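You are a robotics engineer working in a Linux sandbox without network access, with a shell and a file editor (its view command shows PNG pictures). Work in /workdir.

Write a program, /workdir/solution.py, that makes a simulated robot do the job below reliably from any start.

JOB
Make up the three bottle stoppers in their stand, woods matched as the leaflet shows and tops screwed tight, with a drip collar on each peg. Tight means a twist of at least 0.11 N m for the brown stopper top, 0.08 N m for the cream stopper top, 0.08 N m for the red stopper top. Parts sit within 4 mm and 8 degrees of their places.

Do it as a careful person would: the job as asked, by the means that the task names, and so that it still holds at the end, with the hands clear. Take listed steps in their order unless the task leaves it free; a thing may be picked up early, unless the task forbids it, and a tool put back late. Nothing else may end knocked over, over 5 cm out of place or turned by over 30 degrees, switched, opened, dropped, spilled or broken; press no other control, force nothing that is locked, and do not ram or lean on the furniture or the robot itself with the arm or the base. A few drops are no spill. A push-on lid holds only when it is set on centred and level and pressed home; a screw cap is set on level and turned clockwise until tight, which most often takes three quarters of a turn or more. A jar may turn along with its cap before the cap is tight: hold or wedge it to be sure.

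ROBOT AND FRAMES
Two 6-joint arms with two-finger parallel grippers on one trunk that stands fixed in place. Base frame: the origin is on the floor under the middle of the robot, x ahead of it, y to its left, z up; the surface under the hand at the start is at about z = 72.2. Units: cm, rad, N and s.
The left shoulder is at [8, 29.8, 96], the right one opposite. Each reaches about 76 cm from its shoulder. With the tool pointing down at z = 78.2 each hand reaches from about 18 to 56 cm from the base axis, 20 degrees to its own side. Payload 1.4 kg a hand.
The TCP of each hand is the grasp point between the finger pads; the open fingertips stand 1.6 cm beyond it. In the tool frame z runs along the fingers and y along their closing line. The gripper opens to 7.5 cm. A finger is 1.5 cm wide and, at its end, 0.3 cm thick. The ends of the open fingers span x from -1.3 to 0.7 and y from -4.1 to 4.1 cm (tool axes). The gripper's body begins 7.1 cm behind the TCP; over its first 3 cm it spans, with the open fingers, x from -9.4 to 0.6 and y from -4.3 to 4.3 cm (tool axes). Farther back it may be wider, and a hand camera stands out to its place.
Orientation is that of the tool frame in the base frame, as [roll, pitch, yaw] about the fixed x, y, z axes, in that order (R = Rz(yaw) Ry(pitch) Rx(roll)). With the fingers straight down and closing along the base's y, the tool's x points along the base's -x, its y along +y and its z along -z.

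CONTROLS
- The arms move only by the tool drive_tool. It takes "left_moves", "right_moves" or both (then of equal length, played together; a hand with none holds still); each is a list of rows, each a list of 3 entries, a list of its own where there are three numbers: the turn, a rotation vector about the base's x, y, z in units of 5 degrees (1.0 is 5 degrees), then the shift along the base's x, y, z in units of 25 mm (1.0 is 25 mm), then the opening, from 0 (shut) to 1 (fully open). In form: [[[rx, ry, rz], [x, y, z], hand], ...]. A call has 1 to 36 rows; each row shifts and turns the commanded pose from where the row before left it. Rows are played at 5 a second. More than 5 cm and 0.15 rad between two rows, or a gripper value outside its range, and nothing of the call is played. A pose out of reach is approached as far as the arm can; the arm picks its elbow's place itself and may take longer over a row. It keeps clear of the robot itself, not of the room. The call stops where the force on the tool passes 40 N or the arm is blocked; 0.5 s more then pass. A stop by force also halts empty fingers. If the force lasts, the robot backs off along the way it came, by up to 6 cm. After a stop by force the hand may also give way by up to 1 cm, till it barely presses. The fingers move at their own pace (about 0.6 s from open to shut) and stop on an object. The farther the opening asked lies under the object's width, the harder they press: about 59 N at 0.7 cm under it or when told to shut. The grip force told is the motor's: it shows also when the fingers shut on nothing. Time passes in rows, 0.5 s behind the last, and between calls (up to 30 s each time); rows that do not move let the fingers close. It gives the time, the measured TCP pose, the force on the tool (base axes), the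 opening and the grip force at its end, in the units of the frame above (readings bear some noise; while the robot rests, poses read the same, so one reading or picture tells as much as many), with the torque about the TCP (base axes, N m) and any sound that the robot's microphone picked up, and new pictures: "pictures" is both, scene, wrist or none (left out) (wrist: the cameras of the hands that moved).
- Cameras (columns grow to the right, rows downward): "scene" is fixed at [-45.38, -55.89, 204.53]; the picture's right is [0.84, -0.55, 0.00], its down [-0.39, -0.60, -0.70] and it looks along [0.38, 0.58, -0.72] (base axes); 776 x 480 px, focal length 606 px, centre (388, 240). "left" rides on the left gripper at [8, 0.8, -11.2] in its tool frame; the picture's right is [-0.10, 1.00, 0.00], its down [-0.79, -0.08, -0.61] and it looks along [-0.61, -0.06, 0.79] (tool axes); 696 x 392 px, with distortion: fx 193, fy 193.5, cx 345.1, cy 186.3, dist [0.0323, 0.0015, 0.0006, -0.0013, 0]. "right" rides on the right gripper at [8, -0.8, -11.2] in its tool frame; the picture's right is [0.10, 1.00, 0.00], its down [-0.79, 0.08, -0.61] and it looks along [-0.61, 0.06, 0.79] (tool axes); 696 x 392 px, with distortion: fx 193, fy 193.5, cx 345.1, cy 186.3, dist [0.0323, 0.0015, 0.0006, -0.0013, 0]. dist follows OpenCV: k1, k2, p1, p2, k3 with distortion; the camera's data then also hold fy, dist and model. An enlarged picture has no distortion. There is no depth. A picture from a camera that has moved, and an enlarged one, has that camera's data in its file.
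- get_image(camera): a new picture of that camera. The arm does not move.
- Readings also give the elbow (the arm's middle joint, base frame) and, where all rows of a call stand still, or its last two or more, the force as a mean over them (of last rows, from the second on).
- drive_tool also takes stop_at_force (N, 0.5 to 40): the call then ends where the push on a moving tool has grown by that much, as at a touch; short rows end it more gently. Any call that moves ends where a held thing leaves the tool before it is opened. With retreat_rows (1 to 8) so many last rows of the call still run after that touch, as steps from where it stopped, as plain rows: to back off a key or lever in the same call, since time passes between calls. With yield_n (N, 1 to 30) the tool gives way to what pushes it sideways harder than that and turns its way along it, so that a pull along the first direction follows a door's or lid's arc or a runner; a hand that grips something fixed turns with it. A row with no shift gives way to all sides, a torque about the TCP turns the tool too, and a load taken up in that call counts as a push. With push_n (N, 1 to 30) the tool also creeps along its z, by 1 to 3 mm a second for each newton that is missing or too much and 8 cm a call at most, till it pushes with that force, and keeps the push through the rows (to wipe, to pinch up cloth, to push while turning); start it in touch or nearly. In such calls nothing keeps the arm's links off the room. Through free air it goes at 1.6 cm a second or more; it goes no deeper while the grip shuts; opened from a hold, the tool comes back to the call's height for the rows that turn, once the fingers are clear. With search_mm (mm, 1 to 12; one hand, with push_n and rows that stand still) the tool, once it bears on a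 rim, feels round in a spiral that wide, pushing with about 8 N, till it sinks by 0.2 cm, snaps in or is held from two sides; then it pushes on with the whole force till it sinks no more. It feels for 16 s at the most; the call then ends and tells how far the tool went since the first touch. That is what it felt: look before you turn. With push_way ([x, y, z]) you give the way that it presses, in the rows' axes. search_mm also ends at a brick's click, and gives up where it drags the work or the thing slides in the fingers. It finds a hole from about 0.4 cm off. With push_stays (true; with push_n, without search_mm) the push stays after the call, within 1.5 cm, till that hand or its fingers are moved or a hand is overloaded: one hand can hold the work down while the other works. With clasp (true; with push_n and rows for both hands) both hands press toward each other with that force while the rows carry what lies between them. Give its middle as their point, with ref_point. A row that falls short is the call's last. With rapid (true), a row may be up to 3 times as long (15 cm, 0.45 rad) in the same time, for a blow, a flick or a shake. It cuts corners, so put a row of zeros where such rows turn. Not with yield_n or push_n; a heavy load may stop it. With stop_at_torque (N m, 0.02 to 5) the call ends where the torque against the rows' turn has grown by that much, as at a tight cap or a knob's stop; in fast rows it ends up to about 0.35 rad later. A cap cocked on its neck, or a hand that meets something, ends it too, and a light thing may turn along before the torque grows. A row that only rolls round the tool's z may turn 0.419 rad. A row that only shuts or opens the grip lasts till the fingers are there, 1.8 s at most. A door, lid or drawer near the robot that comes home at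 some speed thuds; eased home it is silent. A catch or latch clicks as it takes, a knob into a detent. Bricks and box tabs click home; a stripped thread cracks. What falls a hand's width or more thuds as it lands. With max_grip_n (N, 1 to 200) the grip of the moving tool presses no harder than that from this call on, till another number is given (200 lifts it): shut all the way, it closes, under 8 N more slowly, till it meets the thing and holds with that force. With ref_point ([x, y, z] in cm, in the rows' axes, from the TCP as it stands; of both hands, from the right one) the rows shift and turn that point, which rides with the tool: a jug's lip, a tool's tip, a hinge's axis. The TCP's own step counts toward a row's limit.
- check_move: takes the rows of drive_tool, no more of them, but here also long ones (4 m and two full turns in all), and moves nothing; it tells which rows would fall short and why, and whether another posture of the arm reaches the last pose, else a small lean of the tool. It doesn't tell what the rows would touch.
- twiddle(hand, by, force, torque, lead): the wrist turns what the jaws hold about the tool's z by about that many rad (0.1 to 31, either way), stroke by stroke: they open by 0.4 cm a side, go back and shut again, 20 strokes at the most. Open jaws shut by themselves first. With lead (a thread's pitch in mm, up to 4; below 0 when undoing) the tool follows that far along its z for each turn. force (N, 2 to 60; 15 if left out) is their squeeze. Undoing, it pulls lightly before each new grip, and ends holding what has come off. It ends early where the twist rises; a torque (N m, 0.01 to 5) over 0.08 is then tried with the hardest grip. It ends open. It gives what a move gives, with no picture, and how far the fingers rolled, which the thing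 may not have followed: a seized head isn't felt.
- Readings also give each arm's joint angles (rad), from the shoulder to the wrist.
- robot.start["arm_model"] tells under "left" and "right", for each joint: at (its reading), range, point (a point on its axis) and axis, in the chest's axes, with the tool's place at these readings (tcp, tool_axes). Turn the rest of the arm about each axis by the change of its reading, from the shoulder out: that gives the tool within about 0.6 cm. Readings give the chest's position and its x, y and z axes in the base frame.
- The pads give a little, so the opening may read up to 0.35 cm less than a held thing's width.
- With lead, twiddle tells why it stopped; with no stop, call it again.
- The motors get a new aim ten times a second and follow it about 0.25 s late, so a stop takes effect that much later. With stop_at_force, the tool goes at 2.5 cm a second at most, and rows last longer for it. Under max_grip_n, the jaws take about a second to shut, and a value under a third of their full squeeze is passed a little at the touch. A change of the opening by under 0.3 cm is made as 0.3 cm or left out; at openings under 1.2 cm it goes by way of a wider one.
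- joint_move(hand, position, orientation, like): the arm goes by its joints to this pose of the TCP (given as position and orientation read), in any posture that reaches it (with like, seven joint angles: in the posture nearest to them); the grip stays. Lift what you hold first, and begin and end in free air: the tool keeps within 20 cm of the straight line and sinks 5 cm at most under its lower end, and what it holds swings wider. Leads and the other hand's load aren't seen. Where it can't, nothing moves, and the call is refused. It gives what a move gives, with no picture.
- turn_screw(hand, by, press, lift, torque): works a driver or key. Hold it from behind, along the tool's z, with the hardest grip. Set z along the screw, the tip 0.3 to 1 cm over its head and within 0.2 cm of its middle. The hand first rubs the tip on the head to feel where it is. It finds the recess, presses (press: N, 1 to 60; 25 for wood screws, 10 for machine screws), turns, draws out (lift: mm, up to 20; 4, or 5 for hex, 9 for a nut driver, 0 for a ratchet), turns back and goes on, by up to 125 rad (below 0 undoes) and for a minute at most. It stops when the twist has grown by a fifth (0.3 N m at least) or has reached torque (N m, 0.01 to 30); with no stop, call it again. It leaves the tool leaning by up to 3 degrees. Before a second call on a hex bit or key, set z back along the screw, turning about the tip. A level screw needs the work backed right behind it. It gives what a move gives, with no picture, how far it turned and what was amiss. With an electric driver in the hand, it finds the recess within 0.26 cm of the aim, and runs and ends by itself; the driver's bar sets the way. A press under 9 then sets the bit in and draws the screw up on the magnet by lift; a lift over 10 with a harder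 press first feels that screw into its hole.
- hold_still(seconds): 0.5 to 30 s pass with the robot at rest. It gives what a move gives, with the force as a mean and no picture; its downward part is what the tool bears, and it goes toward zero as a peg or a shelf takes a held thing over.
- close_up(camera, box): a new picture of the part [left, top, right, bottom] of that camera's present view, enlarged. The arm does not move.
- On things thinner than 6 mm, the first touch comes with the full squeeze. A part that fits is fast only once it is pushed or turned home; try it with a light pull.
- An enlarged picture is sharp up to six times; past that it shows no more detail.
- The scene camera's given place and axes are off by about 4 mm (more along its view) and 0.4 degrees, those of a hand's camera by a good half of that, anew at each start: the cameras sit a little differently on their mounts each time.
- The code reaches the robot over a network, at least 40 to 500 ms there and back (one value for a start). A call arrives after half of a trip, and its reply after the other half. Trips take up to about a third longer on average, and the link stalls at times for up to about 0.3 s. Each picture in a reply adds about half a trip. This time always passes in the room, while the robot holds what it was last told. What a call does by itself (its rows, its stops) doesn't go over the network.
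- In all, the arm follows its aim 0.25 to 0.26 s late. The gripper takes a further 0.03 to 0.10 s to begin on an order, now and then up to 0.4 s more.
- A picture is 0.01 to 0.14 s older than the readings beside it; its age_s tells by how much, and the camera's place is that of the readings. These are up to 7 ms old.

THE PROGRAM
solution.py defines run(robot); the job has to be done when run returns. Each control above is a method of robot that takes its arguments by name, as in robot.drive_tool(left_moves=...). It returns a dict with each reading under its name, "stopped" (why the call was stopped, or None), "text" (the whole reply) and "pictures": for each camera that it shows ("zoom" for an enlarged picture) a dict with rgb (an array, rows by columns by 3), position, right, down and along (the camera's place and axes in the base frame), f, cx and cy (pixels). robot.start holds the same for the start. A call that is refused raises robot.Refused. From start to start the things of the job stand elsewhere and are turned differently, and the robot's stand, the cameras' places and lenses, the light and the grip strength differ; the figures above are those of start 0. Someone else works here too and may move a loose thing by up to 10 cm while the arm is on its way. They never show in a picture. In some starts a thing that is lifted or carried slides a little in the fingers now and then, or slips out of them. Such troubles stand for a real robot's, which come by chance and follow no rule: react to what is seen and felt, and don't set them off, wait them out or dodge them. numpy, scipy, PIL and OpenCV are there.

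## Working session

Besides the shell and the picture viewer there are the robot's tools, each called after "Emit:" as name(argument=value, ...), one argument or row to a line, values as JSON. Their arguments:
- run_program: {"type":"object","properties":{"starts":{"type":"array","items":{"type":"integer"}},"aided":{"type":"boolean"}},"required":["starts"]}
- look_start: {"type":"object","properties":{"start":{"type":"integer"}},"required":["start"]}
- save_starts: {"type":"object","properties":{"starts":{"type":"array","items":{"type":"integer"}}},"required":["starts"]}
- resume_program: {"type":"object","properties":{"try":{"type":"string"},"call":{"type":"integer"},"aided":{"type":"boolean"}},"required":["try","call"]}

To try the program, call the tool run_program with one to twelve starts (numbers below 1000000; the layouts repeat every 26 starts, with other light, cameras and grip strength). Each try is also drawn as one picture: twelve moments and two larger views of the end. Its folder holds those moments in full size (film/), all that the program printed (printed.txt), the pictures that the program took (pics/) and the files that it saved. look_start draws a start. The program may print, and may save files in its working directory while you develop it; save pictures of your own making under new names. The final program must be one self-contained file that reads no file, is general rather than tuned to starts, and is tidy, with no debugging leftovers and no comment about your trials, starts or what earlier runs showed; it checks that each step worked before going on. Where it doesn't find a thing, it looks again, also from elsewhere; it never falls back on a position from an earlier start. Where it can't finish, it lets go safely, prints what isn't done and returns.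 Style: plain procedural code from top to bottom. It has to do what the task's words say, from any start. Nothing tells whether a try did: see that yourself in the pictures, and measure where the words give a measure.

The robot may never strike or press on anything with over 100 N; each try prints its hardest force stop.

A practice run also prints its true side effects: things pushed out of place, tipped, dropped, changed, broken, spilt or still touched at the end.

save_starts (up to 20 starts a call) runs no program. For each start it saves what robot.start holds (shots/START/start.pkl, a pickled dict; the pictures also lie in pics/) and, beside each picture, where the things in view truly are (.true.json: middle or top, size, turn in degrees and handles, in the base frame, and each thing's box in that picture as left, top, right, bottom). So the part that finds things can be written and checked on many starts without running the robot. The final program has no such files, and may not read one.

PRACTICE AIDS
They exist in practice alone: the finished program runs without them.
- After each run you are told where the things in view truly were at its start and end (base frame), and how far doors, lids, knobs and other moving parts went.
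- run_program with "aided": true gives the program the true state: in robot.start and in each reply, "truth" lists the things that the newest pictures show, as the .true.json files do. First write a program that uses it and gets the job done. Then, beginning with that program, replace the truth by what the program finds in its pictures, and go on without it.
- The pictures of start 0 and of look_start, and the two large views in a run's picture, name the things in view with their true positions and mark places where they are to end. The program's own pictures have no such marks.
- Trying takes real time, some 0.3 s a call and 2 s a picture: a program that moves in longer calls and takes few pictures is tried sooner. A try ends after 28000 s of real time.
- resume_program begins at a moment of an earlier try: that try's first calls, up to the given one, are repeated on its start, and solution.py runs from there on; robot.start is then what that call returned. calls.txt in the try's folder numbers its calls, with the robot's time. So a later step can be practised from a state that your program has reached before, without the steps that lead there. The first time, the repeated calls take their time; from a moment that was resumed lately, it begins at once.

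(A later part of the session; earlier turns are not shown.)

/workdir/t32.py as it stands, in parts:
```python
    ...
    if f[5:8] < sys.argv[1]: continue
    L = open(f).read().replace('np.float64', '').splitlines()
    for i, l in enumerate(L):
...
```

Emit:
run_program(
  starts=[182,183,184,185,186,187,188,189,190,191,192,223],
)

```text
start 182: the program ran to its end; ended at 1478 s after 994 calls; force stops 0; side effects: none; picture: runs/057_start182/film.png
truly, at the start (base frame, cm): steel stopper cone middle [54.1, 33.6, 77.3], turned -18.0 degrees; cream spacer ring middle [44.3, 46.9, 74.2], turned -46.0 degrees; steel stopper cone middle [40.3, 36.2, 77.3], turned -43.0 degrees; red spacer ring middle [29.1, 31.7, 74.2], turned 33.0 degrees; steel stopper cone middle [35.2, 28.2, 77.3], turned 175.0 degrees; brown spacer ring middle [46.9, 40.3, 74.2], turned -141.0 degrees; wide drip collar middle [32.8, -7.1, 74.4], turned 80.0 degrees; wide drip collar middle [45.7, -27.2, 74.4], turned -5.0 degrees; brown stopper top middle [61.3, 18.2, 73.9], turned 68.0 degrees; cream stopper top middle [56.6, -8.5, 75.1], turned 32.0 degrees; red stopper top middle [31.0, 4.0, 75.2], turned 62.0 degrees; stopper parts board middle [42.5, 9.0, 74.8], turned -90.0 degrees; walnut stopper stand middle [48.5, 9.0, 76.7], turned -90.0 degrees
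truly, at the end (base frame, cm): steel stopper cone middle [48.5, 9.0, 77.7], turned 44.0 degrees; cream spacer ring middle [48.5, 14.7, 79.8], turned -57.0 degrees; steel stopper cone middle [48.5, 3.2, 77.7], turned 32.0 degrees; red spacer ring middle [48.5, 9.0, 79.8], turned 101.0 degrees; steel stopper cone middle [48.5, 14.8, 77.7], turned -97.0 degrees; brown spacer ring middle [48.5, 3.2, 79.8], turned -40.0 degrees; wide drip collar middle [48.5, 19.9, 78.6], turned -98.0 degrees; wide drip collar middle [48.5, -1.9, 78.6], turned -9.0 degrees; brown stopper top middle [48.5, 14.8, 82.8], turned 3.0 degrees; cream stopper top middle [48.5, 9.0, 83.0], turned -148.0 degrees; red stopper top middle [48.5, 3.2, 82.4], turned 90.0 degrees
Trying again: the left arm was stopped: stopped in row 4 (left hand): the held thing left the tool; the commanded pose is now the measured one.
The steel cone slipped out of the fingers.
Trying again: the cream top is not where it was.
Taking hold of the cone again: the right arm was stopped: stopped in row 8 (right hand): the held thing left the tool; the commanded pose is now the measured one.
Trying again: the fingers did not get down to the red collar.
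All three stoppers are made up and tight, and both collars are on their pegs.

start 183: the program ran to its end; ended at 1221 s after 909 calls; force stops 0; side effects: none; picture: runs/057_start183/film.png
truly, at the start (base frame, cm): steel stopper cone middle [48.3, 36.5, 77.3], turned 18.0 degrees; cream spacer ring middle [60.7, 21.2, 74.2], turned -101.0 degrees; steel stopper cone middle [60.6, 27.0, 77.3], turned 140.0 degrees; red spacer ring middle [57.5, 36.0, 74.2], turned 178.0 degrees; steel stopper cone middle [36.5, 20.0, 77.3], turned 3.0 degrees; brown spacer ring middle [36.9, 26.2, 74.2], turned 100.0 degrees; wide drip collar middle [32.6, -2.1, 74.4], turned -160.0 degrees; wide drip collar middle [62.1, -13.0, 74.4], turned 90.0 degrees; brown stopper top middle [55.3, -19.8, 75.1], turned -159.0 degrees; cream stopper top middle [44.2, 6.1, 75.1], turned 91.0 degrees; red stopper top middle [34.4, -29.6, 75.2], turned 3.0 degrees; stopper parts board middle [47.5, -1.0, 74.8], turned -90.0 degrees; walnut stopper stand middle [53.5, -1.0, 76.7], turned -90.0 degrees
truly, at the end (base frame, cm): steel stopper cone middle [53.4, -6.8, 77.7], turned -28.0 degrees; cream spacer ring middle [53.5, 4.8, 79.8], turned -49.0 degrees; steel stopper cone middle [53.4, -0.9, 77.7], turned 120.0 degrees; red spacer ring middle [53.5, -1.0, 79.8], turned -91.0 degrees; steel stopper cone middle [53.5, 4.8, 77.7], turned -26.0 degrees; brown spacer ring middle [53.4, -6.8, 79.8], turned -68.0 degrees; wide drip collar middle [53.4, -11.9, 78.6], turned -127.0 degrees; wide drip collar middle [53.5, 10.0, 78.6], turned 11.0 degrees; brown stopper top middle [53.5, 4.8, 82.8], turned -165.0 degrees; cream stopper top middle [53.4, -0.9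, 83.0], turned -136.0 degrees; red stopper top middle [53.4, -6.8, 82.4], turned 68.0 degrees
Taking hold of the cone again: the left arm was stopped: stopped in row 8 (left hand): the held thing left the tool; the commanded pose is now the measured one.
All three stoppers are made up and tight, and both collars are on their pegs.

start 184: the program ran to its end; ended at 1148 s after 801 calls; force stops 0; side effects: none; picture: runs/057_start184/film.png
truly, at the start (base frame, cm): steel stopper cone middle [30.4, 22.8, 77.3], turned -42.0 degrees; cream spacer ring middle [37.8, 29.7, 74.2], turned -80.0 degrees; steel stopper cone middle [44.1, 37.2, 77.3], turned 25.0 degrees; red spacer ring middle [57.6, 20.4, 74.2], turned 48.0 degrees; steel stopper cone middle [50.1, 33.1, 77.3], turned 126.0 degrees; brown spacer ring middle [43.9, 24.9, 74.2], turned -14.0 degrees; wide drip collar middle [49.3, -41.7, 74.2], turned 159.0 degrees; wide drip collar middle [28.9, -31.2, 74.4], turned -2.0 degrees; brown stopper top middle [32.2, -16.6, 75.1], turned -25.0 degrees; cream stopper top middle [31.8, -23.3, 75.1], turned -4.0 degrees; red stopper top middle [43.9, -31.1, 75.2], turned -103.0 degrees; stopper parts board middle [42.5, -1.0, 74.8], turned -90.0 degrees; walnut stopper stand middle [48.5, -1.0, 76.7], turned -90.0 degrees
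truly, at the end (base frame, cm): steel stopper cone middle [48.5, 4.7, 77.7], turned 133.0 degrees; cream spacer ring middle [48.5, 4.7, 79.8], turned -146.0 degrees; steel stopper cone middle [48.5, -1.0, 77.7], turned -99.0 degrees; red spacer ring middle [48.6, -1.0, 79.8], turned -91.0 degrees; steel stopper cone middle [48.5, -6.8, 77.7], turned 167.0 degrees; brown spacer ring middle [48.6, -6.8, 79.8], turned -125.0 degrees; wide drip collar middle [48.4, 9.9, 78.6], turned -129.0 degrees; wide drip collar middle [48.4, -11.9, 78.6], turned -3.0 degrees; brown stopper top middle [48.5, 4.7, 82.8], turned -156.0 degrees; cream stopper top middle [48.5, -1.0, 83.0], turned -127.0 degrees; red stopper top middle [48.5, -6.8, 82.4], turned -98.0 degrees
Trying again: the red collar does not sit at its place.
All three stoppers are made up and tight, and both collars are on their pegs.

start 185: the program ran to its end; ended at 1512 s after 914 calls; force stops 0; side effects: none; picture: runs/057_start185/film.png
truly, at the start (base frame, cm): steel stopper cone middle [62.4, 18.7, 73.4], turned 82.0 degrees; cream spacer ring middle [30.7, 24.7, 74.2], turned 98.0 degrees; steel stopper cone middle [53.5, 22.1, 77.3], turned -158.0 degrees; red spacer ring middle [54.6, 28.5, 74.2], turned -124.0 degrees; steel stopper cone middle [50.8, 36.6, 77.3], turned 9.0 degrees; brown spacer ring middle [29.0, 33.2, 74.2], turned 90.0 degrees; wide drip collar middle [42.9, -28.9, 74.4], turned 0.0 degrees; wide drip collar middle [54.9, -31.9, 74.4], turned -17.0 degrees; brown stopper top middle [34.5, -21.9, 75.1], turned 136.0 degrees; cream stopper top middle [34.7, 0.0, 75.1], turned -10.0 degrees; red stopper top middle [56.8, -2.8, 75.2], turned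 93.0 degrees; stopper parts board middle [42.5, -1.0, 74.8], turned -90.0 degrees; walnut stopper stand middle [48.5, -1.0, 76.7], turned -90.0 degrees
truly, at the end (base frame, cm): steel stopper cone middle [48.6, 4.8, 77.7], turned 16.0 degrees; cream spacer ring middle [48.6, 4.7, 79.8], turned -156.0 degrees; steel stopper cone middle [48.6, -1.0, 77.7], turned 169.0 degrees; red spacer ring middle [48.6, -1.0, 79.8], turned 55.0 degrees; steel stopper cone middle [48.5, -6.8, 77.7], turned -5.0 degrees; brown spacer ring middle [48.5, -6.8, 79.8], turned -12.0 degrees; wide drip collar middle [48.5, -11.8, 78.6], turned -40.0 degrees; wide drip collar middle [48.5, 10.0, 78.6], turned -127.0 degrees; brown stopper top middle [48.6, 4.8, 82.8], turned 119.0 degrees; cream stopper top middle [48.6, -1.0, 83.0], turned -165.0 degrees; red stopper top middle [48.5, -6.8, 82.4], turned 98.0 degrees
All three stoppers are made up and tight, and both collars are on their pegs.

start 186: the program ran to its end; ended at 1318 s after 934 calls; force stops 0; side effects: none; picture: runs/057_start186/film.png
truly, at the start (base frame, cm): steel stopper cone middle [40.9, 37.9, 77.3], turned -173.0 degrees; cream spacer ring middle [51.9, 32.9, 74.2], turned -179.0 degrees; steel stopper cone middle [29.2, 29.8, 77.3], turned 137.0 degrees; red spacer ring middle [31.0, 20.5, 74.2], turned -167.0 degrees; steel stopper cone middle [36.9, 27.8, 77.3], turned 86.0 degrees; brown spacer ring middle [58.0, 23.6, 74.2], turned -59.0 degrees; wide drip collar middle [27.6, -20.5, 74.4], turned -160.0 degrees; wide drip collar middle [44.8, -40.2, 74.4], turned -47.0 degrees; brown stopper top middle [46.7, -19.7, 75.1], turned -94.0 degrees; cream stopper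 top middle [30.7, -38.6, 75.1], turned 155.0 degrees; red stopper top middle [54.9, -25.9, 75.2], turned 100.0 degrees
truly, at the end (base frame, cm): steel stopper cone middle [48.5, -6.8, 77.7], turned 32.0 degrees; cream spacer ring middle [48.6, 4.8, 79.8], turned -62.0 degrees; steel stopper cone middle [48.5, 4.8, 77.7], turned 167.0 degrees; red spacer ring middle [48.6, -0.9, 79.8], turned -20.0 degrees; steel stopper cone middle [48.5, -1.0, 77.7], turned 56.0 degrees; brown spacer ring middle [48.6, -6.8, 79.8], turned 59.0 degrees; wide drip collar middle [48.5, -11.8, 78.6], turned -180.0 degrees; wide drip collar middle [48.4, 10.0, 78.6], turned 45.0 degrees; brown stopper top middle [48.5, 4.8, 82.8], turned -143.0 degrees; cream stopper top middle [48.5, -1.0, 83.0], turned -162.0 degrees; red stopper top middle [48.5, -6.8, 82.4], turned 125.0 degrees
Trying again: the left arm was stopped: stopped in row 4 (left hand): the held thing left the tool; the commanded pose is now the measured one.
The steel cone slipped out of the fingers.
Trying again: the cream top is not where it was.
All three stoppers are made up and tight, and both collars are on their pegs.

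start 187: the program ran to its end; ended at 1227 s after 835 calls; force stops 0; side effects: none; picture: runs/057_start187/film.png
truly, at the start (base frame, cm): steel stopper cone middle [56.6, 18.6, 77.3], turned 104.0 degrees; cream spacer ring middle [38.9, 35.2, 74.2], turned 58.0 degrees; steel stopper cone middle [53.7, 35.0, 77.3], turned 63.0 degrees; red spacer ring middle [27.4, 34.8, 74.2], turned -54.0 degrees; steel stopper cone middle [42.9, 25.9, 77.3], turned 171.0 degrees; brown spacer ring middle [56.4, 23.9, 74.2], turned 175.0 degrees; wide drip collar middle [31.6, -39.4, 74.4], turned -85.0 degrees; wide drip collar middle [27.3, -8.8, 74.4], turned 179.0 degrees; brown stopper top middle [35.9, -3.2, 75.1], turned 10.0 degrees; cream stopper top middle [45.1, -33.0, 75.1], turned 113.0 degrees; red stopper top middle [56.6, -13.6, 75.2], turned 156.0 degrees; stopper parts board middle [42.5, -1.0, 74.8], turned -90.0 degrees; walnut stopper stand middle [48.5, -1.0, 76.7], turned -90.0 degrees
truly, at the end (base frame, cm): steel stopper cone middle [48.5, -6.8, 77.7], turned 52.0 degrees; cream spacer ring middle [48.6, 4.8, 79.8], turned 124.0 degrees; steel stopper cone middle [48.5, -1.0, 77.7], turned -57.0 degrees; red spacer ring middle [48.5, -1.0, 79.8], turned 179.0 degrees; steel stopper cone middle [48.5, 4.8, 77.7], turned -6.0 degrees; brown spacer ring middle [48.6, -6.8, 79.8], turned -115.0 degrees; wide drip collar middle [48.6, 9.8, 78.6], turned -5.0 degrees; wide drip collar middle [48.5, -11.9, 78.6], turned 49.0 degrees; brown stopper top middle [48.5, 4.8, 82.8], turned -162.0 degrees; cream stopper top middle [48.5, -1.0, 83.0], turned -164.0 degrees; red stopper top middle [48.5, -6.8, 82.4], turned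 153.0 degrees
All three stoppers are made up and tight, and both collars are on their pegs.

start 188: the program ran to its end; ended at 1852 s after 1028 calls; force stops 0; side effects: none; picture: runs/057_start188/film.png
truly, at the start (base frame, cm): steel stopper cone middle [33.1, 25.8, 77.3], turned -177.0 degrees; cream spacer ring middle [63.2, 18.3, 74.2], turned -79.0 degrees; steel stopper cone middle [55.3, 36.0, 77.3], turned -142.0 degrees; red spacer ring middle [44.4, 25.7, 74.2], turned -2.0 degrees; steel stopper cone middle [45.3, 30.5, 77.3], turned -68.0 degrees; brown spacer ring middle [53.4, 26.4, 74.2], turned -165.0 degrees; wide drip collar middle [56.6, -23.4, 74.4], turned 108.0 degrees; wide drip collar middle [35.0, -26.7, 74.4], turned 47.0 degrees; brown stopper top middle [37.3, -7.0, 75.1], turned 93.0 degrees; cream stopper top middle [34.6, -18.5, 75.1], turned -118.0 degrees; red stopper top middle [41.0, 4.3, 75.2], turned 78.0 degrees; stopper parts board middle [47.5, -1.0, 74.8], turned -90.0 degrees; walnut stopper stand middle [53.5, -1.0, 76.7], turned -90.0 degrees
truly, at the end (base frame, cm): steel stopper cone middle [53.6, -0.9, 77.7], turned -167.0 degrees; cream spacer ring middle [53.5, 4.9, 79.8], turned -94.0 degrees; steel stopper cone middle [53.6, -6.8, 77.7], turned -162.0 degrees; red spacer ring middle [53.7, -0.9, 79.8], turned -88.0 degrees; steel stopper cone middle [53.6, 4.8, 77.7], turned -53.0 degrees; brown spacer ring middle [53.7, -6.8, 79.8], turned 113.0 degrees; wide drip collar middle [53.5, 9.9, 78.6], turned 119.0 degrees; wide drip collar middle [53.6, -11.8, 78.6], turned 97.0 degrees; brown stopper top middle [53.6, 4.8, 82.8], turned -108.0 degrees; cream stopper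 top middle [53.6, -0.9, 83.0], turned 175.0 degrees; red stopper top middle [53.6, -6.8, 82.4], turned 89.0 degrees
Trying again: the left arm was stopped: stopped in row 4 (left hand): the held thing left the tool; the commanded pose is now the measured one.
The steel cone slipped out of the fingers.
All three stoppers are made up and tight, and both collars are on their pegs.

start 189: the program ran to its end; ended at 1295 s after 830 calls; force stops 0; side effects: none; picture: runs/057_start189/film.png
truly, at the start (base frame, cm): steel stopper cone middle [31.4, 27.1, 77.3], turned 143.0 degrees; cream spacer ring middle [34.3, 32.5, 74.2], turned 46.0 degrees; steel stopper cone middle [56.1, 33.8, 77.3], turned 8.0 degrees; red spacer ring middle [53.0, 26.4, 74.2], turned 146.0 degrees; steel stopper cone middle [29.2, 21.4, 77.3], turned -98.0 degrees; brown spacer ring middle [51.5, 37.1, 74.2], turned 77.0 degrees; wide drip collar middle [42.6, -34.7, 74.4], turned -14.0 degrees; wide drip collar middle [37.1, -3.1, 74.4], turned -172.0 degrees; brown stopper top middle [53.1, -24.7, 75.1], turned -16.0 degrees; cream stopper top middle [27.9, -21.8, 75.1], turned -37.0 degrees; red stopper top middle [29.2, -11.9, 75.2], turned -51.0 degrees; stopper parts board middle [42.5, -1.0, 74.8], turned -90.0 degrees; walnut stopper stand middle [48.5, -1.0, 76.7], turned -90.0 degrees
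truly, at the end (base frame, cm): steel stopper cone middle [48.6, 4.8, 77.7], turned -95.0 degrees; steel stopper cone middle [48.5, -6.8, 77.7], turned 35.0 degrees; red spacer ring middle [48.4, -1.0, 79.8], turned -160.0 degrees; steel stopper cone middle [48.5, -1.0, 77.7], turned 168.0 degrees; brown spacer ring middle [48.6, -6.9, 79.8], turned -145.0 degrees; wide drip collar middle [48.6, 9.9, 78.6], turned 75.0 degrees; wide drip collar middle [48.5, -11.9, 78.6], turned 33.0 degrees; brown stopper top middle [48.6, 4.8, 82.8], turned -180.0 degrees; cream stopper top middle [48.5, -1.0, 83.0], turned -158.0 degrees; red stopper top middle [48.5, -6.8, 82.4], turned -162.0 degrees
All three stoppers are made up and tight, and both collars are on their pegs.

start 190: the program ran to its end; ended at 1344 s after 892 calls; force stops 0; side effects: none; picture: runs/057_start190/film.png
truly, at the start (base frame, cm): steel stopper cone middle [34.5, 26.7, 77.3], turned 3.0 degrees; cream spacer ring middle [40.8, 31.3, 74.2], turned -113.0 degrees; steel stopper cone middle [60.9, 16.7, 77.3], turned 139.0 degrees; red spacer ring middle [56.5, 32.2, 74.2], turned 112.0 degrees; steel stopper cone middle [51.3, 32.8, 77.3], turned -104.0 degrees; brown spacer ring middle [33.2, 18.7, 74.2], turned 144.0 degrees; wide drip collar middle [34.1, -20.8, 74.4], turned 75.0 degrees; wide drip collar middle [51.5, -42.6, 74.4], turned 7.0 degrees; brown stopper top middle [40.5, -4.7, 75.1], turned -130.0 degrees; cream stopper top middle [42.2, -20.4, 75.1], turned 99.0 degrees; red stopper top middle [42.1, -40.2, 75.2], turned 39.0 degrees; stopper parts board middle [47.5, -6.0, 74.8], turned -90.0 degrees; walnut stopper stand middle [53.5, -6.0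, 76.7], turned -90.0 degrees
truly, at the end (base frame, cm): steel stopper cone middle [53.5, -6.0, 77.7], turned -131.0 degrees; cream spacer ring middle [53.6, -0.2, 79.8], turned 125.0 degrees; steel stopper cone middle [53.5, -0.2, 77.7], turned -178.0 degrees; red spacer ring middle [53.6, -6.0, 79.8], turned 153.0 degrees; steel stopper cone middle [53.6, -11.8, 77.7], turned 83.0 degrees; brown spacer ring middle [53.6, -11.8, 79.8], turned 108.0 degrees; wide drip collar middle [53.6, -16.9, 78.6], turned -102.0 degrees; wide drip collar middle [53.5, 4.9, 78.6], turned -82.0 degrees; brown stopper top middle [53.5, -0.2, 82.8], turned 161.0 degrees; cream stopper top middle [53.5, -6.0, 83.0], turned -136.0 degrees; red stopper top middle [53.6, -11.8, 82.4], turned 68.0 degrees; plywood offcut middle [-14.8, 60.0, 74.9], turned 3.0 degrees
Trying again: the left arm was stopped: stopped in row 4 (left hand): the held thing left the tool; the commanded pose is now the measured one.
The steel cone slipped out of the fingers.
All three stoppers are made up and tight, and both collars are on their pegs.

start 191: the program ran to its end; ended at 1257 s after 803 calls; force stops 0; side effects: none; picture: runs/057_start191/film.png
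truly, at the start (base frame, cm): steel stopper cone middle [35.6, 19.0, 77.3], turned -140.0 degrees; cream spacer ring middle [60.6, 30.0, 74.2], turned 152.0 degrees; steel stopper cone middle [60.4, 21.7, 77.3], turned 42.0 degrees; red spacer ring middle [51.4, 37.7, 74.2], turned 116.0 degrees; steel stopper cone middle [39.7, 35.9, 77.3], turned -35.0 degrees; brown spacer ring middle [45.9, 33.0, 74.2], turned 35.0 degrees; wide drip collar middle [39.6, -4.5, 74.4], turned -111.0 degrees; wide drip collar middle [33.4, -32.6, 74.4], turned -46.0 degrees; brown stopper top middle [58.4, -19.7, 75.1], turned 90.0 degrees; cream stopper top middle [43.7, -14.1, 75.1], turned 23.0 degrees; red stopper top middle [34.8, -12.4, 75.2], turned -11.0 degrees; stopper parts board middle [47.5, -1.0, 74.8], turned -90.0 degrees; walnut stopper stand middle [53.5, -1.0, 76.7], turned -90.0 degrees
truly, at the end (base frame, cm): steel stopper cone middle [53.5, -1.0, 77.7], turned 169.0 degrees; cream spacer ring middle [53.5, 4.8, 79.8], turned 16.0 degrees; steel stopper cone middle [53.5, -6.9, 77.7], turned 71.0 degrees; red spacer ring middle [53.5, -1.0, 79.8], turned 121.0 degrees; steel stopper cone middle [53.4, 4.7, 77.7], turned -145.0 degrees; brown spacer ring middle [53.5, -6.8, 79.8], turned -174.0 degrees; wide drip collar middle [53.4, 9.9, 78.6], turned -60.0 degrees; wide drip collar middle [53.4, -11.9, 78.6], turned 64.0 degrees; brown stopper top middle [53.4, 4.7, 82.8], turned 115.0 degrees; cream stopper top middle [53.5, -1.0, 83.0], turned 150.0 degrees; red stopper top middle [53.5, -6.9, 82.4], turned -63.0 degrees
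All three stoppers are made up and tight, and both collars are on their pegs.

start 192: the program ran to its end; ended at 1251 s after 897 calls; force stops 0; side effects: none; picture: runs/057_start192/film.png
truly, at the start (base frame, cm): steel stopper cone middle [28.0, 20.0, 77.3], turned -74.0 degrees; cream spacer ring middle [29.4, 30.0, 74.2], turned 1.0 degrees; steel stopper cone middle [63.5, 18.2, 73.4], turned -93.0 degrees; red spacer ring middle [38.1, 32.4, 74.2], turned 146.0 degrees; steel stopper cone middle [45.4, 30.8, 77.3], turned -51.0 degrees; brown spacer ring middle [42.9, 22.9, 74.2], turned 162.0 degrees; wide drip collar middle [59.2, -23.5, 74.2], turned 34.0 degrees; wide drip collar middle [32.3, -43.6, 74.4], turned 135.0 degrees; brown stopper top middle [28.5, -10.3, 75.1], turned 44.0 degrees; cream stopper top middle [33.2, -26.4, 75.1], turned -22.0 degrees; red stopper top middle [41.6, -24.3, 75.2], turned -126.0 degrees; stopper parts board middle [42.5, -6.0, 74.8], turned -90.0 degrees; walnut stopper stand middle [48.5, -6.0, 76.7], turned -90.0 degrees
truly, at the end (base frame, cm): steel stopper cone middle [48.6, -5.9, 77.7], turned -124.0 degrees; cream spacer ring middle [48.7, -0.1, 79.8], turned -20.0 degrees; steel stopper cone middle [48.6, -0.1, 77.7], turned -101.0 degrees; red spacer ring middle [48.6, -5.9, 79.8], turned -90.0 degrees; steel stopper cone middle [48.5, -11.8, 77.7], turned -70.0 degrees; brown spacer ring middle [48.6, -11.7, 79.8], turned 89.0 degrees; wide drip collar middle [48.6, 4.9, 78.6], turned 0.0 degrees; wide drip collar middle [48.5, -16.9, 78.6], turned 138.0 degrees; brown stopper top middle [48.6, -0.1, 82.8], turned 167.0 degrees; cream stopper top middle [48.6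, -5.9, 83.0], turned 171.0 degrees; red stopper top middle [48.5, -11.8, 82.4], turned -125.0 degrees
Trying again: the left arm was stopped: stopped in row 4 (left hand): the held thing left the tool; the commanded pose is now the measured one.
The steel cone slipped out of the fingers.
Trying again: the red ring is not where it was.
All three stoppers are made up and tight, and both collars are on their pegs.

start 223: the program ran to its end; ended at 1166 s after 869 calls; force stops 0; side effects: none; picture: runs/057_start223/film.png
truly, at the start (base frame, cm): steel stopper cone middle [34.0, 34.5, 77.3], turned 107.0 degrees; cream spacer ring middle [42.5, 32.9, 74.2], turned -116.0 degrees; steel stopper cone middle [64.1, 33.7, 76.1], turned 15.0 degrees; red spacer ring middle [35.7, 29.6, 74.2], turned -2.0 degrees; steel stopper cone middle [60.8, 24.0, 77.3], turned 34.0 degrees; brown spacer ring middle [38.8, 42.2, 74.2], turned -170.0 degrees; wide drip collar middle [31.6, -19.3, 74.4], turned -70.0 degrees; wide drip collar middle [60.9, -28.3, 74.4], turned -173.0 degrees; brown stopper top middle [37.6, -7.9, 75.1], turned 173.0 degrees; cream stopper top middle [55.3, -21.9, 75.1], turned 173.0 degrees; red stopper top middle [44.7, 10.8, 75.2], turned -109.0 degrees; stopper parts board middle [47.5, 4.0, 74.8], turned -90.0 degrees; walnut stopper stand middle [53.5, 4.0, 76.7], turned -90.0 degrees
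truly, at the end (base frame, cm): steel stopper cone middle [53.5, -1.7, 77.7], turned 56.0 degrees; cream spacer ring middle [53.6, 9.7, 79.8], turned 44.0 degrees; steel stopper cone middle [53.5, 9.8, 77.7], turned 56.0 degrees; red spacer ring middle [53.5, 4.0, 79.8], turned -68.0 degrees; steel stopper cone middle [53.4, 4.0, 77.7], turned 113.0 degrees; brown spacer ring middle [53.6, -1.7, 79.8], turned -38.0 degrees; wide drip collar middle [53.5, -6.9, 78.6], turned -77.0 degrees; wide drip collar middle [53.4, 14.9, 78.6], turned 120.0 degrees; brown stopper top middle [53.5, 9.8, 82.8], turned 160.0 degrees; cream stopper top middle [53.4, 4.0, 83.0], turned 24.0 degrees; red stopper top middle [53.5, -1.7, 82.4], turned -170.0 degrees
Trying again: the cream top is not where it was.
Taking hold of the cone again: the right arm was stopped: stopped in row 5 (right hand): the held thing left the tool; the commanded pose is now the measured one.
All three stoppers are made up and tight, and both collars are on their pegs.
```

```bash
cd /workdir && cmp solution.py final57.py && echo unchanged; d=runs/057_start189; ls $d/pics/*.png | sed 's/.*\///' | sort -n | tail -32 | tr '\n' ' '; python - <<'E'
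import glob,cv2,numpy as np,os
def last(d,n):
    fs=sorted(glob.glob(d+'/pics/*_zoom.png'),key=lambda f:int(os.path.basename(f).split('_')[0]))
    return fs[-n:]
fs=last('runs/057_start189',16)[:12]
ims=[]
for f in fs:
    im=cv2.resize(cv2.imread(f),(348,196),interpolation=cv2.INTER_AREA); cv2.putText(im,os.path.basename(f)[:-4],(3,12),0,0.45,(255,0,255)); ims.append(im)
cv2.imwrite('v/m.png',np.vstack([np.hstack(ims[i:i+4]) for i in range(0,12,4)]))
E
echo; grep -h "left the tool" runs/05[23]_*/log.txt runs/04[0-6]_*/log.txt 2>/dev/null | grep TROUBLE | cut -c1-90 | head -30
```

```text
unchanged
815_zoom.png 822_right.png 823_zoom.png 826_right.png 827_zoom.png 828_zoom.png 831_right.png 832_zoom.png 833_zoom.png 841_right.png 842_zoom.png 848_left.png 851_left.png 854_left.png 857_left.png 858_zoom.png 859_zoom.png 862_left.png 863_zoom.png 866_left.png 867_zoom.png 868_zoom.png 872_right.png 873_zoom.png 874_zoom.png 877_right.png 878_zoom.png 879_zoom.png 882_right.png 883_zoom.png 884_zoom.png 885_zoom.png 
[158 259s] TROUBLE the left arm was stopped: stopped in row 4 (left hand): the held thing 
[190 309s] TROUBLE the left arm was stopped: stopped in row 4 (left hand): the held thing 
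[648 1028s] MEET TROUBLE the right arm was stopped: stopped in row 6 (right hand): the hel
[470 568s] TROUBLE the right arm was stopped: stopped in row 4 (right hand): the held thin
[192 249s] TROUBLE the left arm was stopped: stopped in row 2 (left hand): the held thing 
[747 1102s] TROUBLE the left arm was stopped: stopped in row 5 (left hand): the held thing
[857 1327s] MEET TROUBLE the right arm was stopped: stopped in row 5 (right hand): the hel
```

View /workdir/v/m.png

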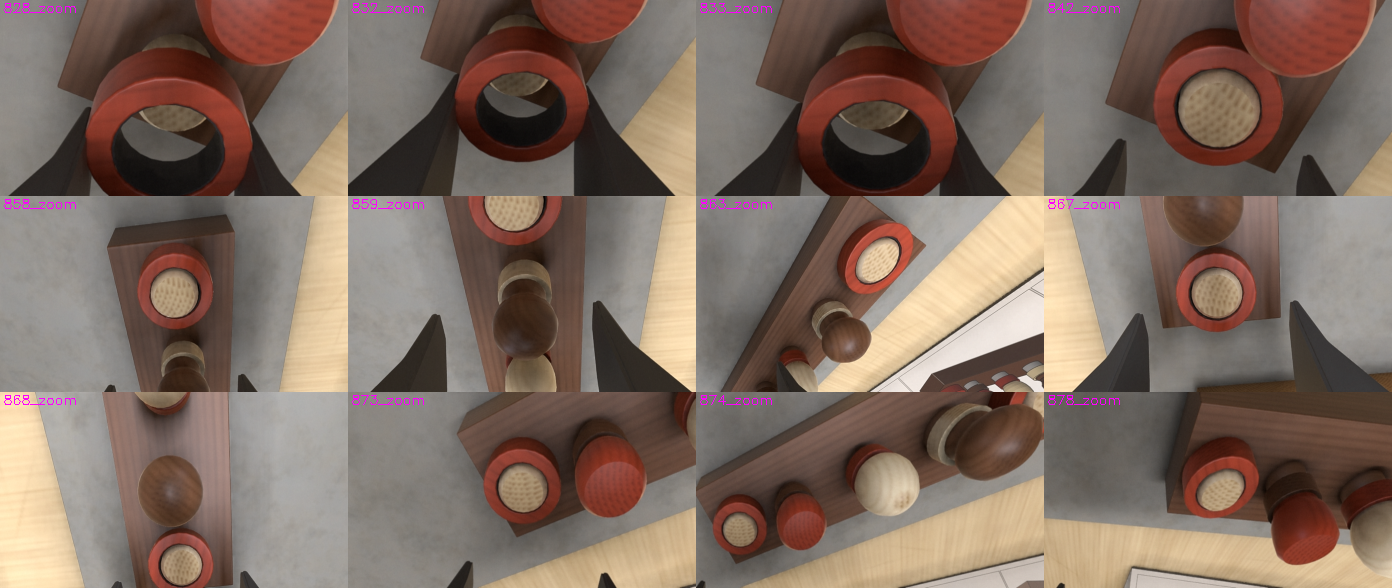

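```bash
cd /workdir && for f in $(grep -l "row [0-9] (left hand): the held thing" runs/05[23]_*/log.txt runs/04[0-6]_*/log.txt); do echo $f; grep -v "steer\|sight\|rss\|option" $f | grep -B5 "TROUBLE the left arm was stopped" | sed 's/np.float64//g' | cut -c1-170; done | head -60; echo; grep -h "gripped" runs/053_*/log.txt | awk '$4<2.8' | cut -c1-80 | head -30; grep -h "PLAN steel cone" runs/053_*/log.txt | cut -c1-100 | head -40
```

```text
runs/053_start179/log.txt
[149 240s] PLAN steel cone left 0.27 h-2 l25 opening 3.98 stations 0
[153 250s] confirm steel cone [(0.52)] 132 moved [ 0.06  0.15 -0.09] 
[157 256s] gripped 2.37 of 2.48 waist [ 0.02 -0.06  1.05]
[158 259s]   force left [ 0.1  0.  -0.8] q [-0.04  0.68  1.49  0.51  1.55 -0.05] w 0.07
[158 259s]   call drive_tool {} STOPPED stopped in row 4 (left hand): the held thing left the tool; the commanded pose is now the measured one
[158 259s] TROUBLE the left arm was stopped: stopped in row 4 (left hand): the held thing left the tool; the commanded pose is now the measured one
--
[181 288s] PLAN steel cone left 0.19 h-33 l20 opening 3.98 stations 0
[185 301s] confirm steel cone [(0.47)] 126 moved [ 0.   -0.07 -0.06] 
[189 307s] gripped 2.37 of 2.48 waist [-0.13 -0.08  1.05]
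[190 309s]   force left [ 0.2 -1.   0.2] q [-0.1  -0.02  2.42  0.44  1.37 -0.62] w 0.0
[190 309s]   call drive_tool {} STOPPED stopped in row 4 (left hand): the held thing left the tool; the commanded pose is now the measured one
[190 309s] TROUBLE the left arm was stopped: stopped in row 4 (left hand): the held thing left the tool; the commanded pose is now the measured one
runs/043_start69/log.txt
[190 242s] hold steel cone 0.55 132 slid [-0.06  0.11  0.  ] [2.89 3.11 5.85]  ray [ 0.85 -0.07 -0.53]
[190 242s] seating inf h-13 l114 c5 detour 3.57
[190 242s] PUT DOWN steel cone h82 l40 c-11 [-11.    34.27   1.24]
[192 249s]   force left [-0.3 -0.4  0.5] q [-0.07  0.33  2.51 -0.06  2.22  1.27] w 0.0
[192 249s]   call drive_tool {} STOPPED stopped in row 2 (left hand): the held thing left the tool; the commanded pose is now the measured one
[192 249s] TROUBLE the left arm was stopped: stopped in row 2 (left hand): the held thing left the tool; the commanded pose is now the measured one
runs/044_start90/log.txt
[742 1096s] gripped 4.58 of 4.7 waist [-0.16  0.01  1.12]
[746 1099s] hold red collar 0.68 123 slid [-0.09 -0.06  0.03] [-0.12 -0.58 -0.  ]  ray [ 0.47 -0.24 -0.85]
[746 1099s] seating 0.04 h89 l-0 detour 20.0
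[747 1102s]   force left [ 2.7 -1.2  1.7] q [0.52 0.5  1.51 0.88 1.52 0.43] w 2.37
[747 1102s]   call drive_tool {} STOPPED heard: thud|stopped in row 5 (left hand): the held thing left the tool; the commanded pose is now the measured one
[747 1102s] TROUBLE the left arm was stopped: stopped in row 5 (left hand): the held thing left the tool; the commanded pose is now the measured one

[122 214s] gripped 2.38 of 2.46 waist [-0.01  0.03  0.95]
[153 262s] gripped 2.39 of 2.49 waist [0.08 0.03 0.87]
[184 304s] gripped 2.37 of 2.43 waist [ 0.13 -0.1   1.32]
[207 339s] gripped 2.39 of 2.48 waist [-0.19  0.15  1.43]
[125 202s] gripped 2.39 of 2.44 waist [-0.05 -0.01  0.83]
[157 244s] gripped 2.36 of 2.43 waist [ 0.04 -0.    1.1 ]
[190 282s] gripped 2.39 of 2.47 waist [-0.15  0.02  0.78]
[115 186s] gripped 2.42 of 2.48 waist [-0.14  0.17  0.96]
[146 228s] gripped 2.38 of 2.41 waist [-0.03 -0.08  1.  ]
[179 268s] gripped 2.38 of 2.48 waist [-0.13 -0.03  0.87]
[114 205s] gripped 2.39 of 2.43 waist [-0.12 -0.09  0.94]
[147 260s] gripped 2.38 of 2.45 waist [-0.15 -0.03  0.9 ]
[180 308s] gripped 2.39 of 2.48 waist [-0.03 -0.03  0.99]
[203 342s] gripped 2.39 of 2.48 waist [-0.06 -0.02  1.04]
[122 169s] gripped 2.38 of 2.45 waist [-0.12  0.05  0.91]
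[153 208s] gripped 2.4 of 2.49 waist [-0.04 -0.11  1.04]
[185 243s] gripped 2.57 of 2.66 waist [-0.05  0.01  1.02]
[209 280s] gripped 2.4 of 2.48 waist [-0.09  0.1   0.88]
[106 165s] gripped 2.4 of 2.47 waist [ 0.01 -0.03  1.08]
[137 205s] gripped 2.4 of 2.47 waist [-0.16 -0.06  1.04]
[168 240s] gripped 2.4 of 2.46 waist [-0.09 -0.04  1.03]
[118 159s] gripped 2.41 of 2.48 waist [-0.    0.01  1.02]
[151 194s] gripped 2.39 of 2.48 waist [-0.04  0.13  0.81]
[183 223s] gripped 2.38 of 2.5 waist [0.01 0.14 0.85]
[125 214s] gripped 2.37 of 2.48 waist [-0.34 -0.11  0.77]
[157 256s] gripped 2.37 of 2.48 waist [ 0.02 -0.06  1.05]
[189 307s] gripped 2.37 of 2.48 waist [-0.13 -0.08  1.05]
[221 361s] gripped 2.37 of 2.48 waist [-0.04  0.04  0.91]
[252 403s] gripped 2.37 of 2.66 waist [-0.07 -0.12  0.95]
[275 440s] gripped 2.41 of 2.48 waist [-0.37 -0.14  1.42]
[113 179s] PLAN steel cone left 0.37 h66 l30 opening 3.96 stations 0
[145 241s] PLAN steel cone left 0.2 h88 l20 opening 3.99 stations 0
[176 290s] PLAN steel cone left 3.57 h-42 l30 opening 3.93 stations 168
[199 325s] PLAN steel cone left 0.57 h76 l-35 opening 3.98 stations 0
[117 182s] PLAN steel cone left 0.75 h10 l42 opening 3.94 stations 0
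[149 227s] PLAN steel cone left 0.57 h42 l40 opening 3.93 stations 0
[182 270s] PLAN steel cone left 0.48 h-7 l35 opening 3.97 stations 0
[107 158s] PLAN steel cone left 0.72 h-60 l42 opening 3.98 stations 0
[138 212s] PLAN steel cone left 0.57 h47 l40 opening 3.91 stations 0
[171 256s] PLAN steel cone left 0.39 h-24 l30 opening 3.98 stations 0
[106 170s] PLAN steel cone left 0.51 h41 l35 opening 3.93 stations 0
[138 232s] PLAN steel cone right 0.28 h71 l25 opening 3.95 stations 0
[171 287s] PLAN steel cone left 4.39 h-3 l30 opening 3.98 stations 216
[195 328s] PLAN steel cone left 0.89 h74 l-20 opening 3.98 stations 0
[114 139s] PLAN steel cone left 0.47 h-51 l35 opening 3.95 stations 0
[145 192s] PLAN steel cone left 0.29 h57 l25 opening 3.99 stations 0
[177 231s] PLAN steel cone left 6.16 h9 l40 c-10 opening 4.16 stations 192
[200 262s] PLAN steel cone right 0.68 h-72 l-25 opening 3.98 stations 0
[98 137s] PLAN steel cone left 0.57 h65 l40 opening 3.97 stations 0
[129 189s] PLAN steel cone left 0.44 h53 l30 opening 3.97 stations 0
[160 228s] PLAN steel cone left 0.28 h22 l25 opening 3.96 stations 0
[110 133s] PLAN steel cone left 0.47 h-86 l35 opening 3.98 stations 0
[143 180s] PLAN steel cone left 0.95 h-84 l30 opening 3.98 stations 0
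[175 213s] PLAN steel cone left 1.09 h-93 l25 opening 4.0 stations 0
[117 195s] PLAN steel cone left 0.38 h4 l30 opening 3.98 stations 0
[149 240s] PLAN steel cone left 0.27 h-2 l25 opening 3.98 stations 0
[181 288s] PLAN steel cone left 0.19 h-33 l20 opening 3.98 stations 0
[213 339s] PLAN steel cone left 0.27 h88 l25 opening 3.98 stations 0
[244 388s] PLAN steel cone left 7.8 h37 l5 c10 opening 4.16 stations 216
[267 424s] PLAN steel cone left 0.57 h-151 l-35 opening 3.98 stations 0
```

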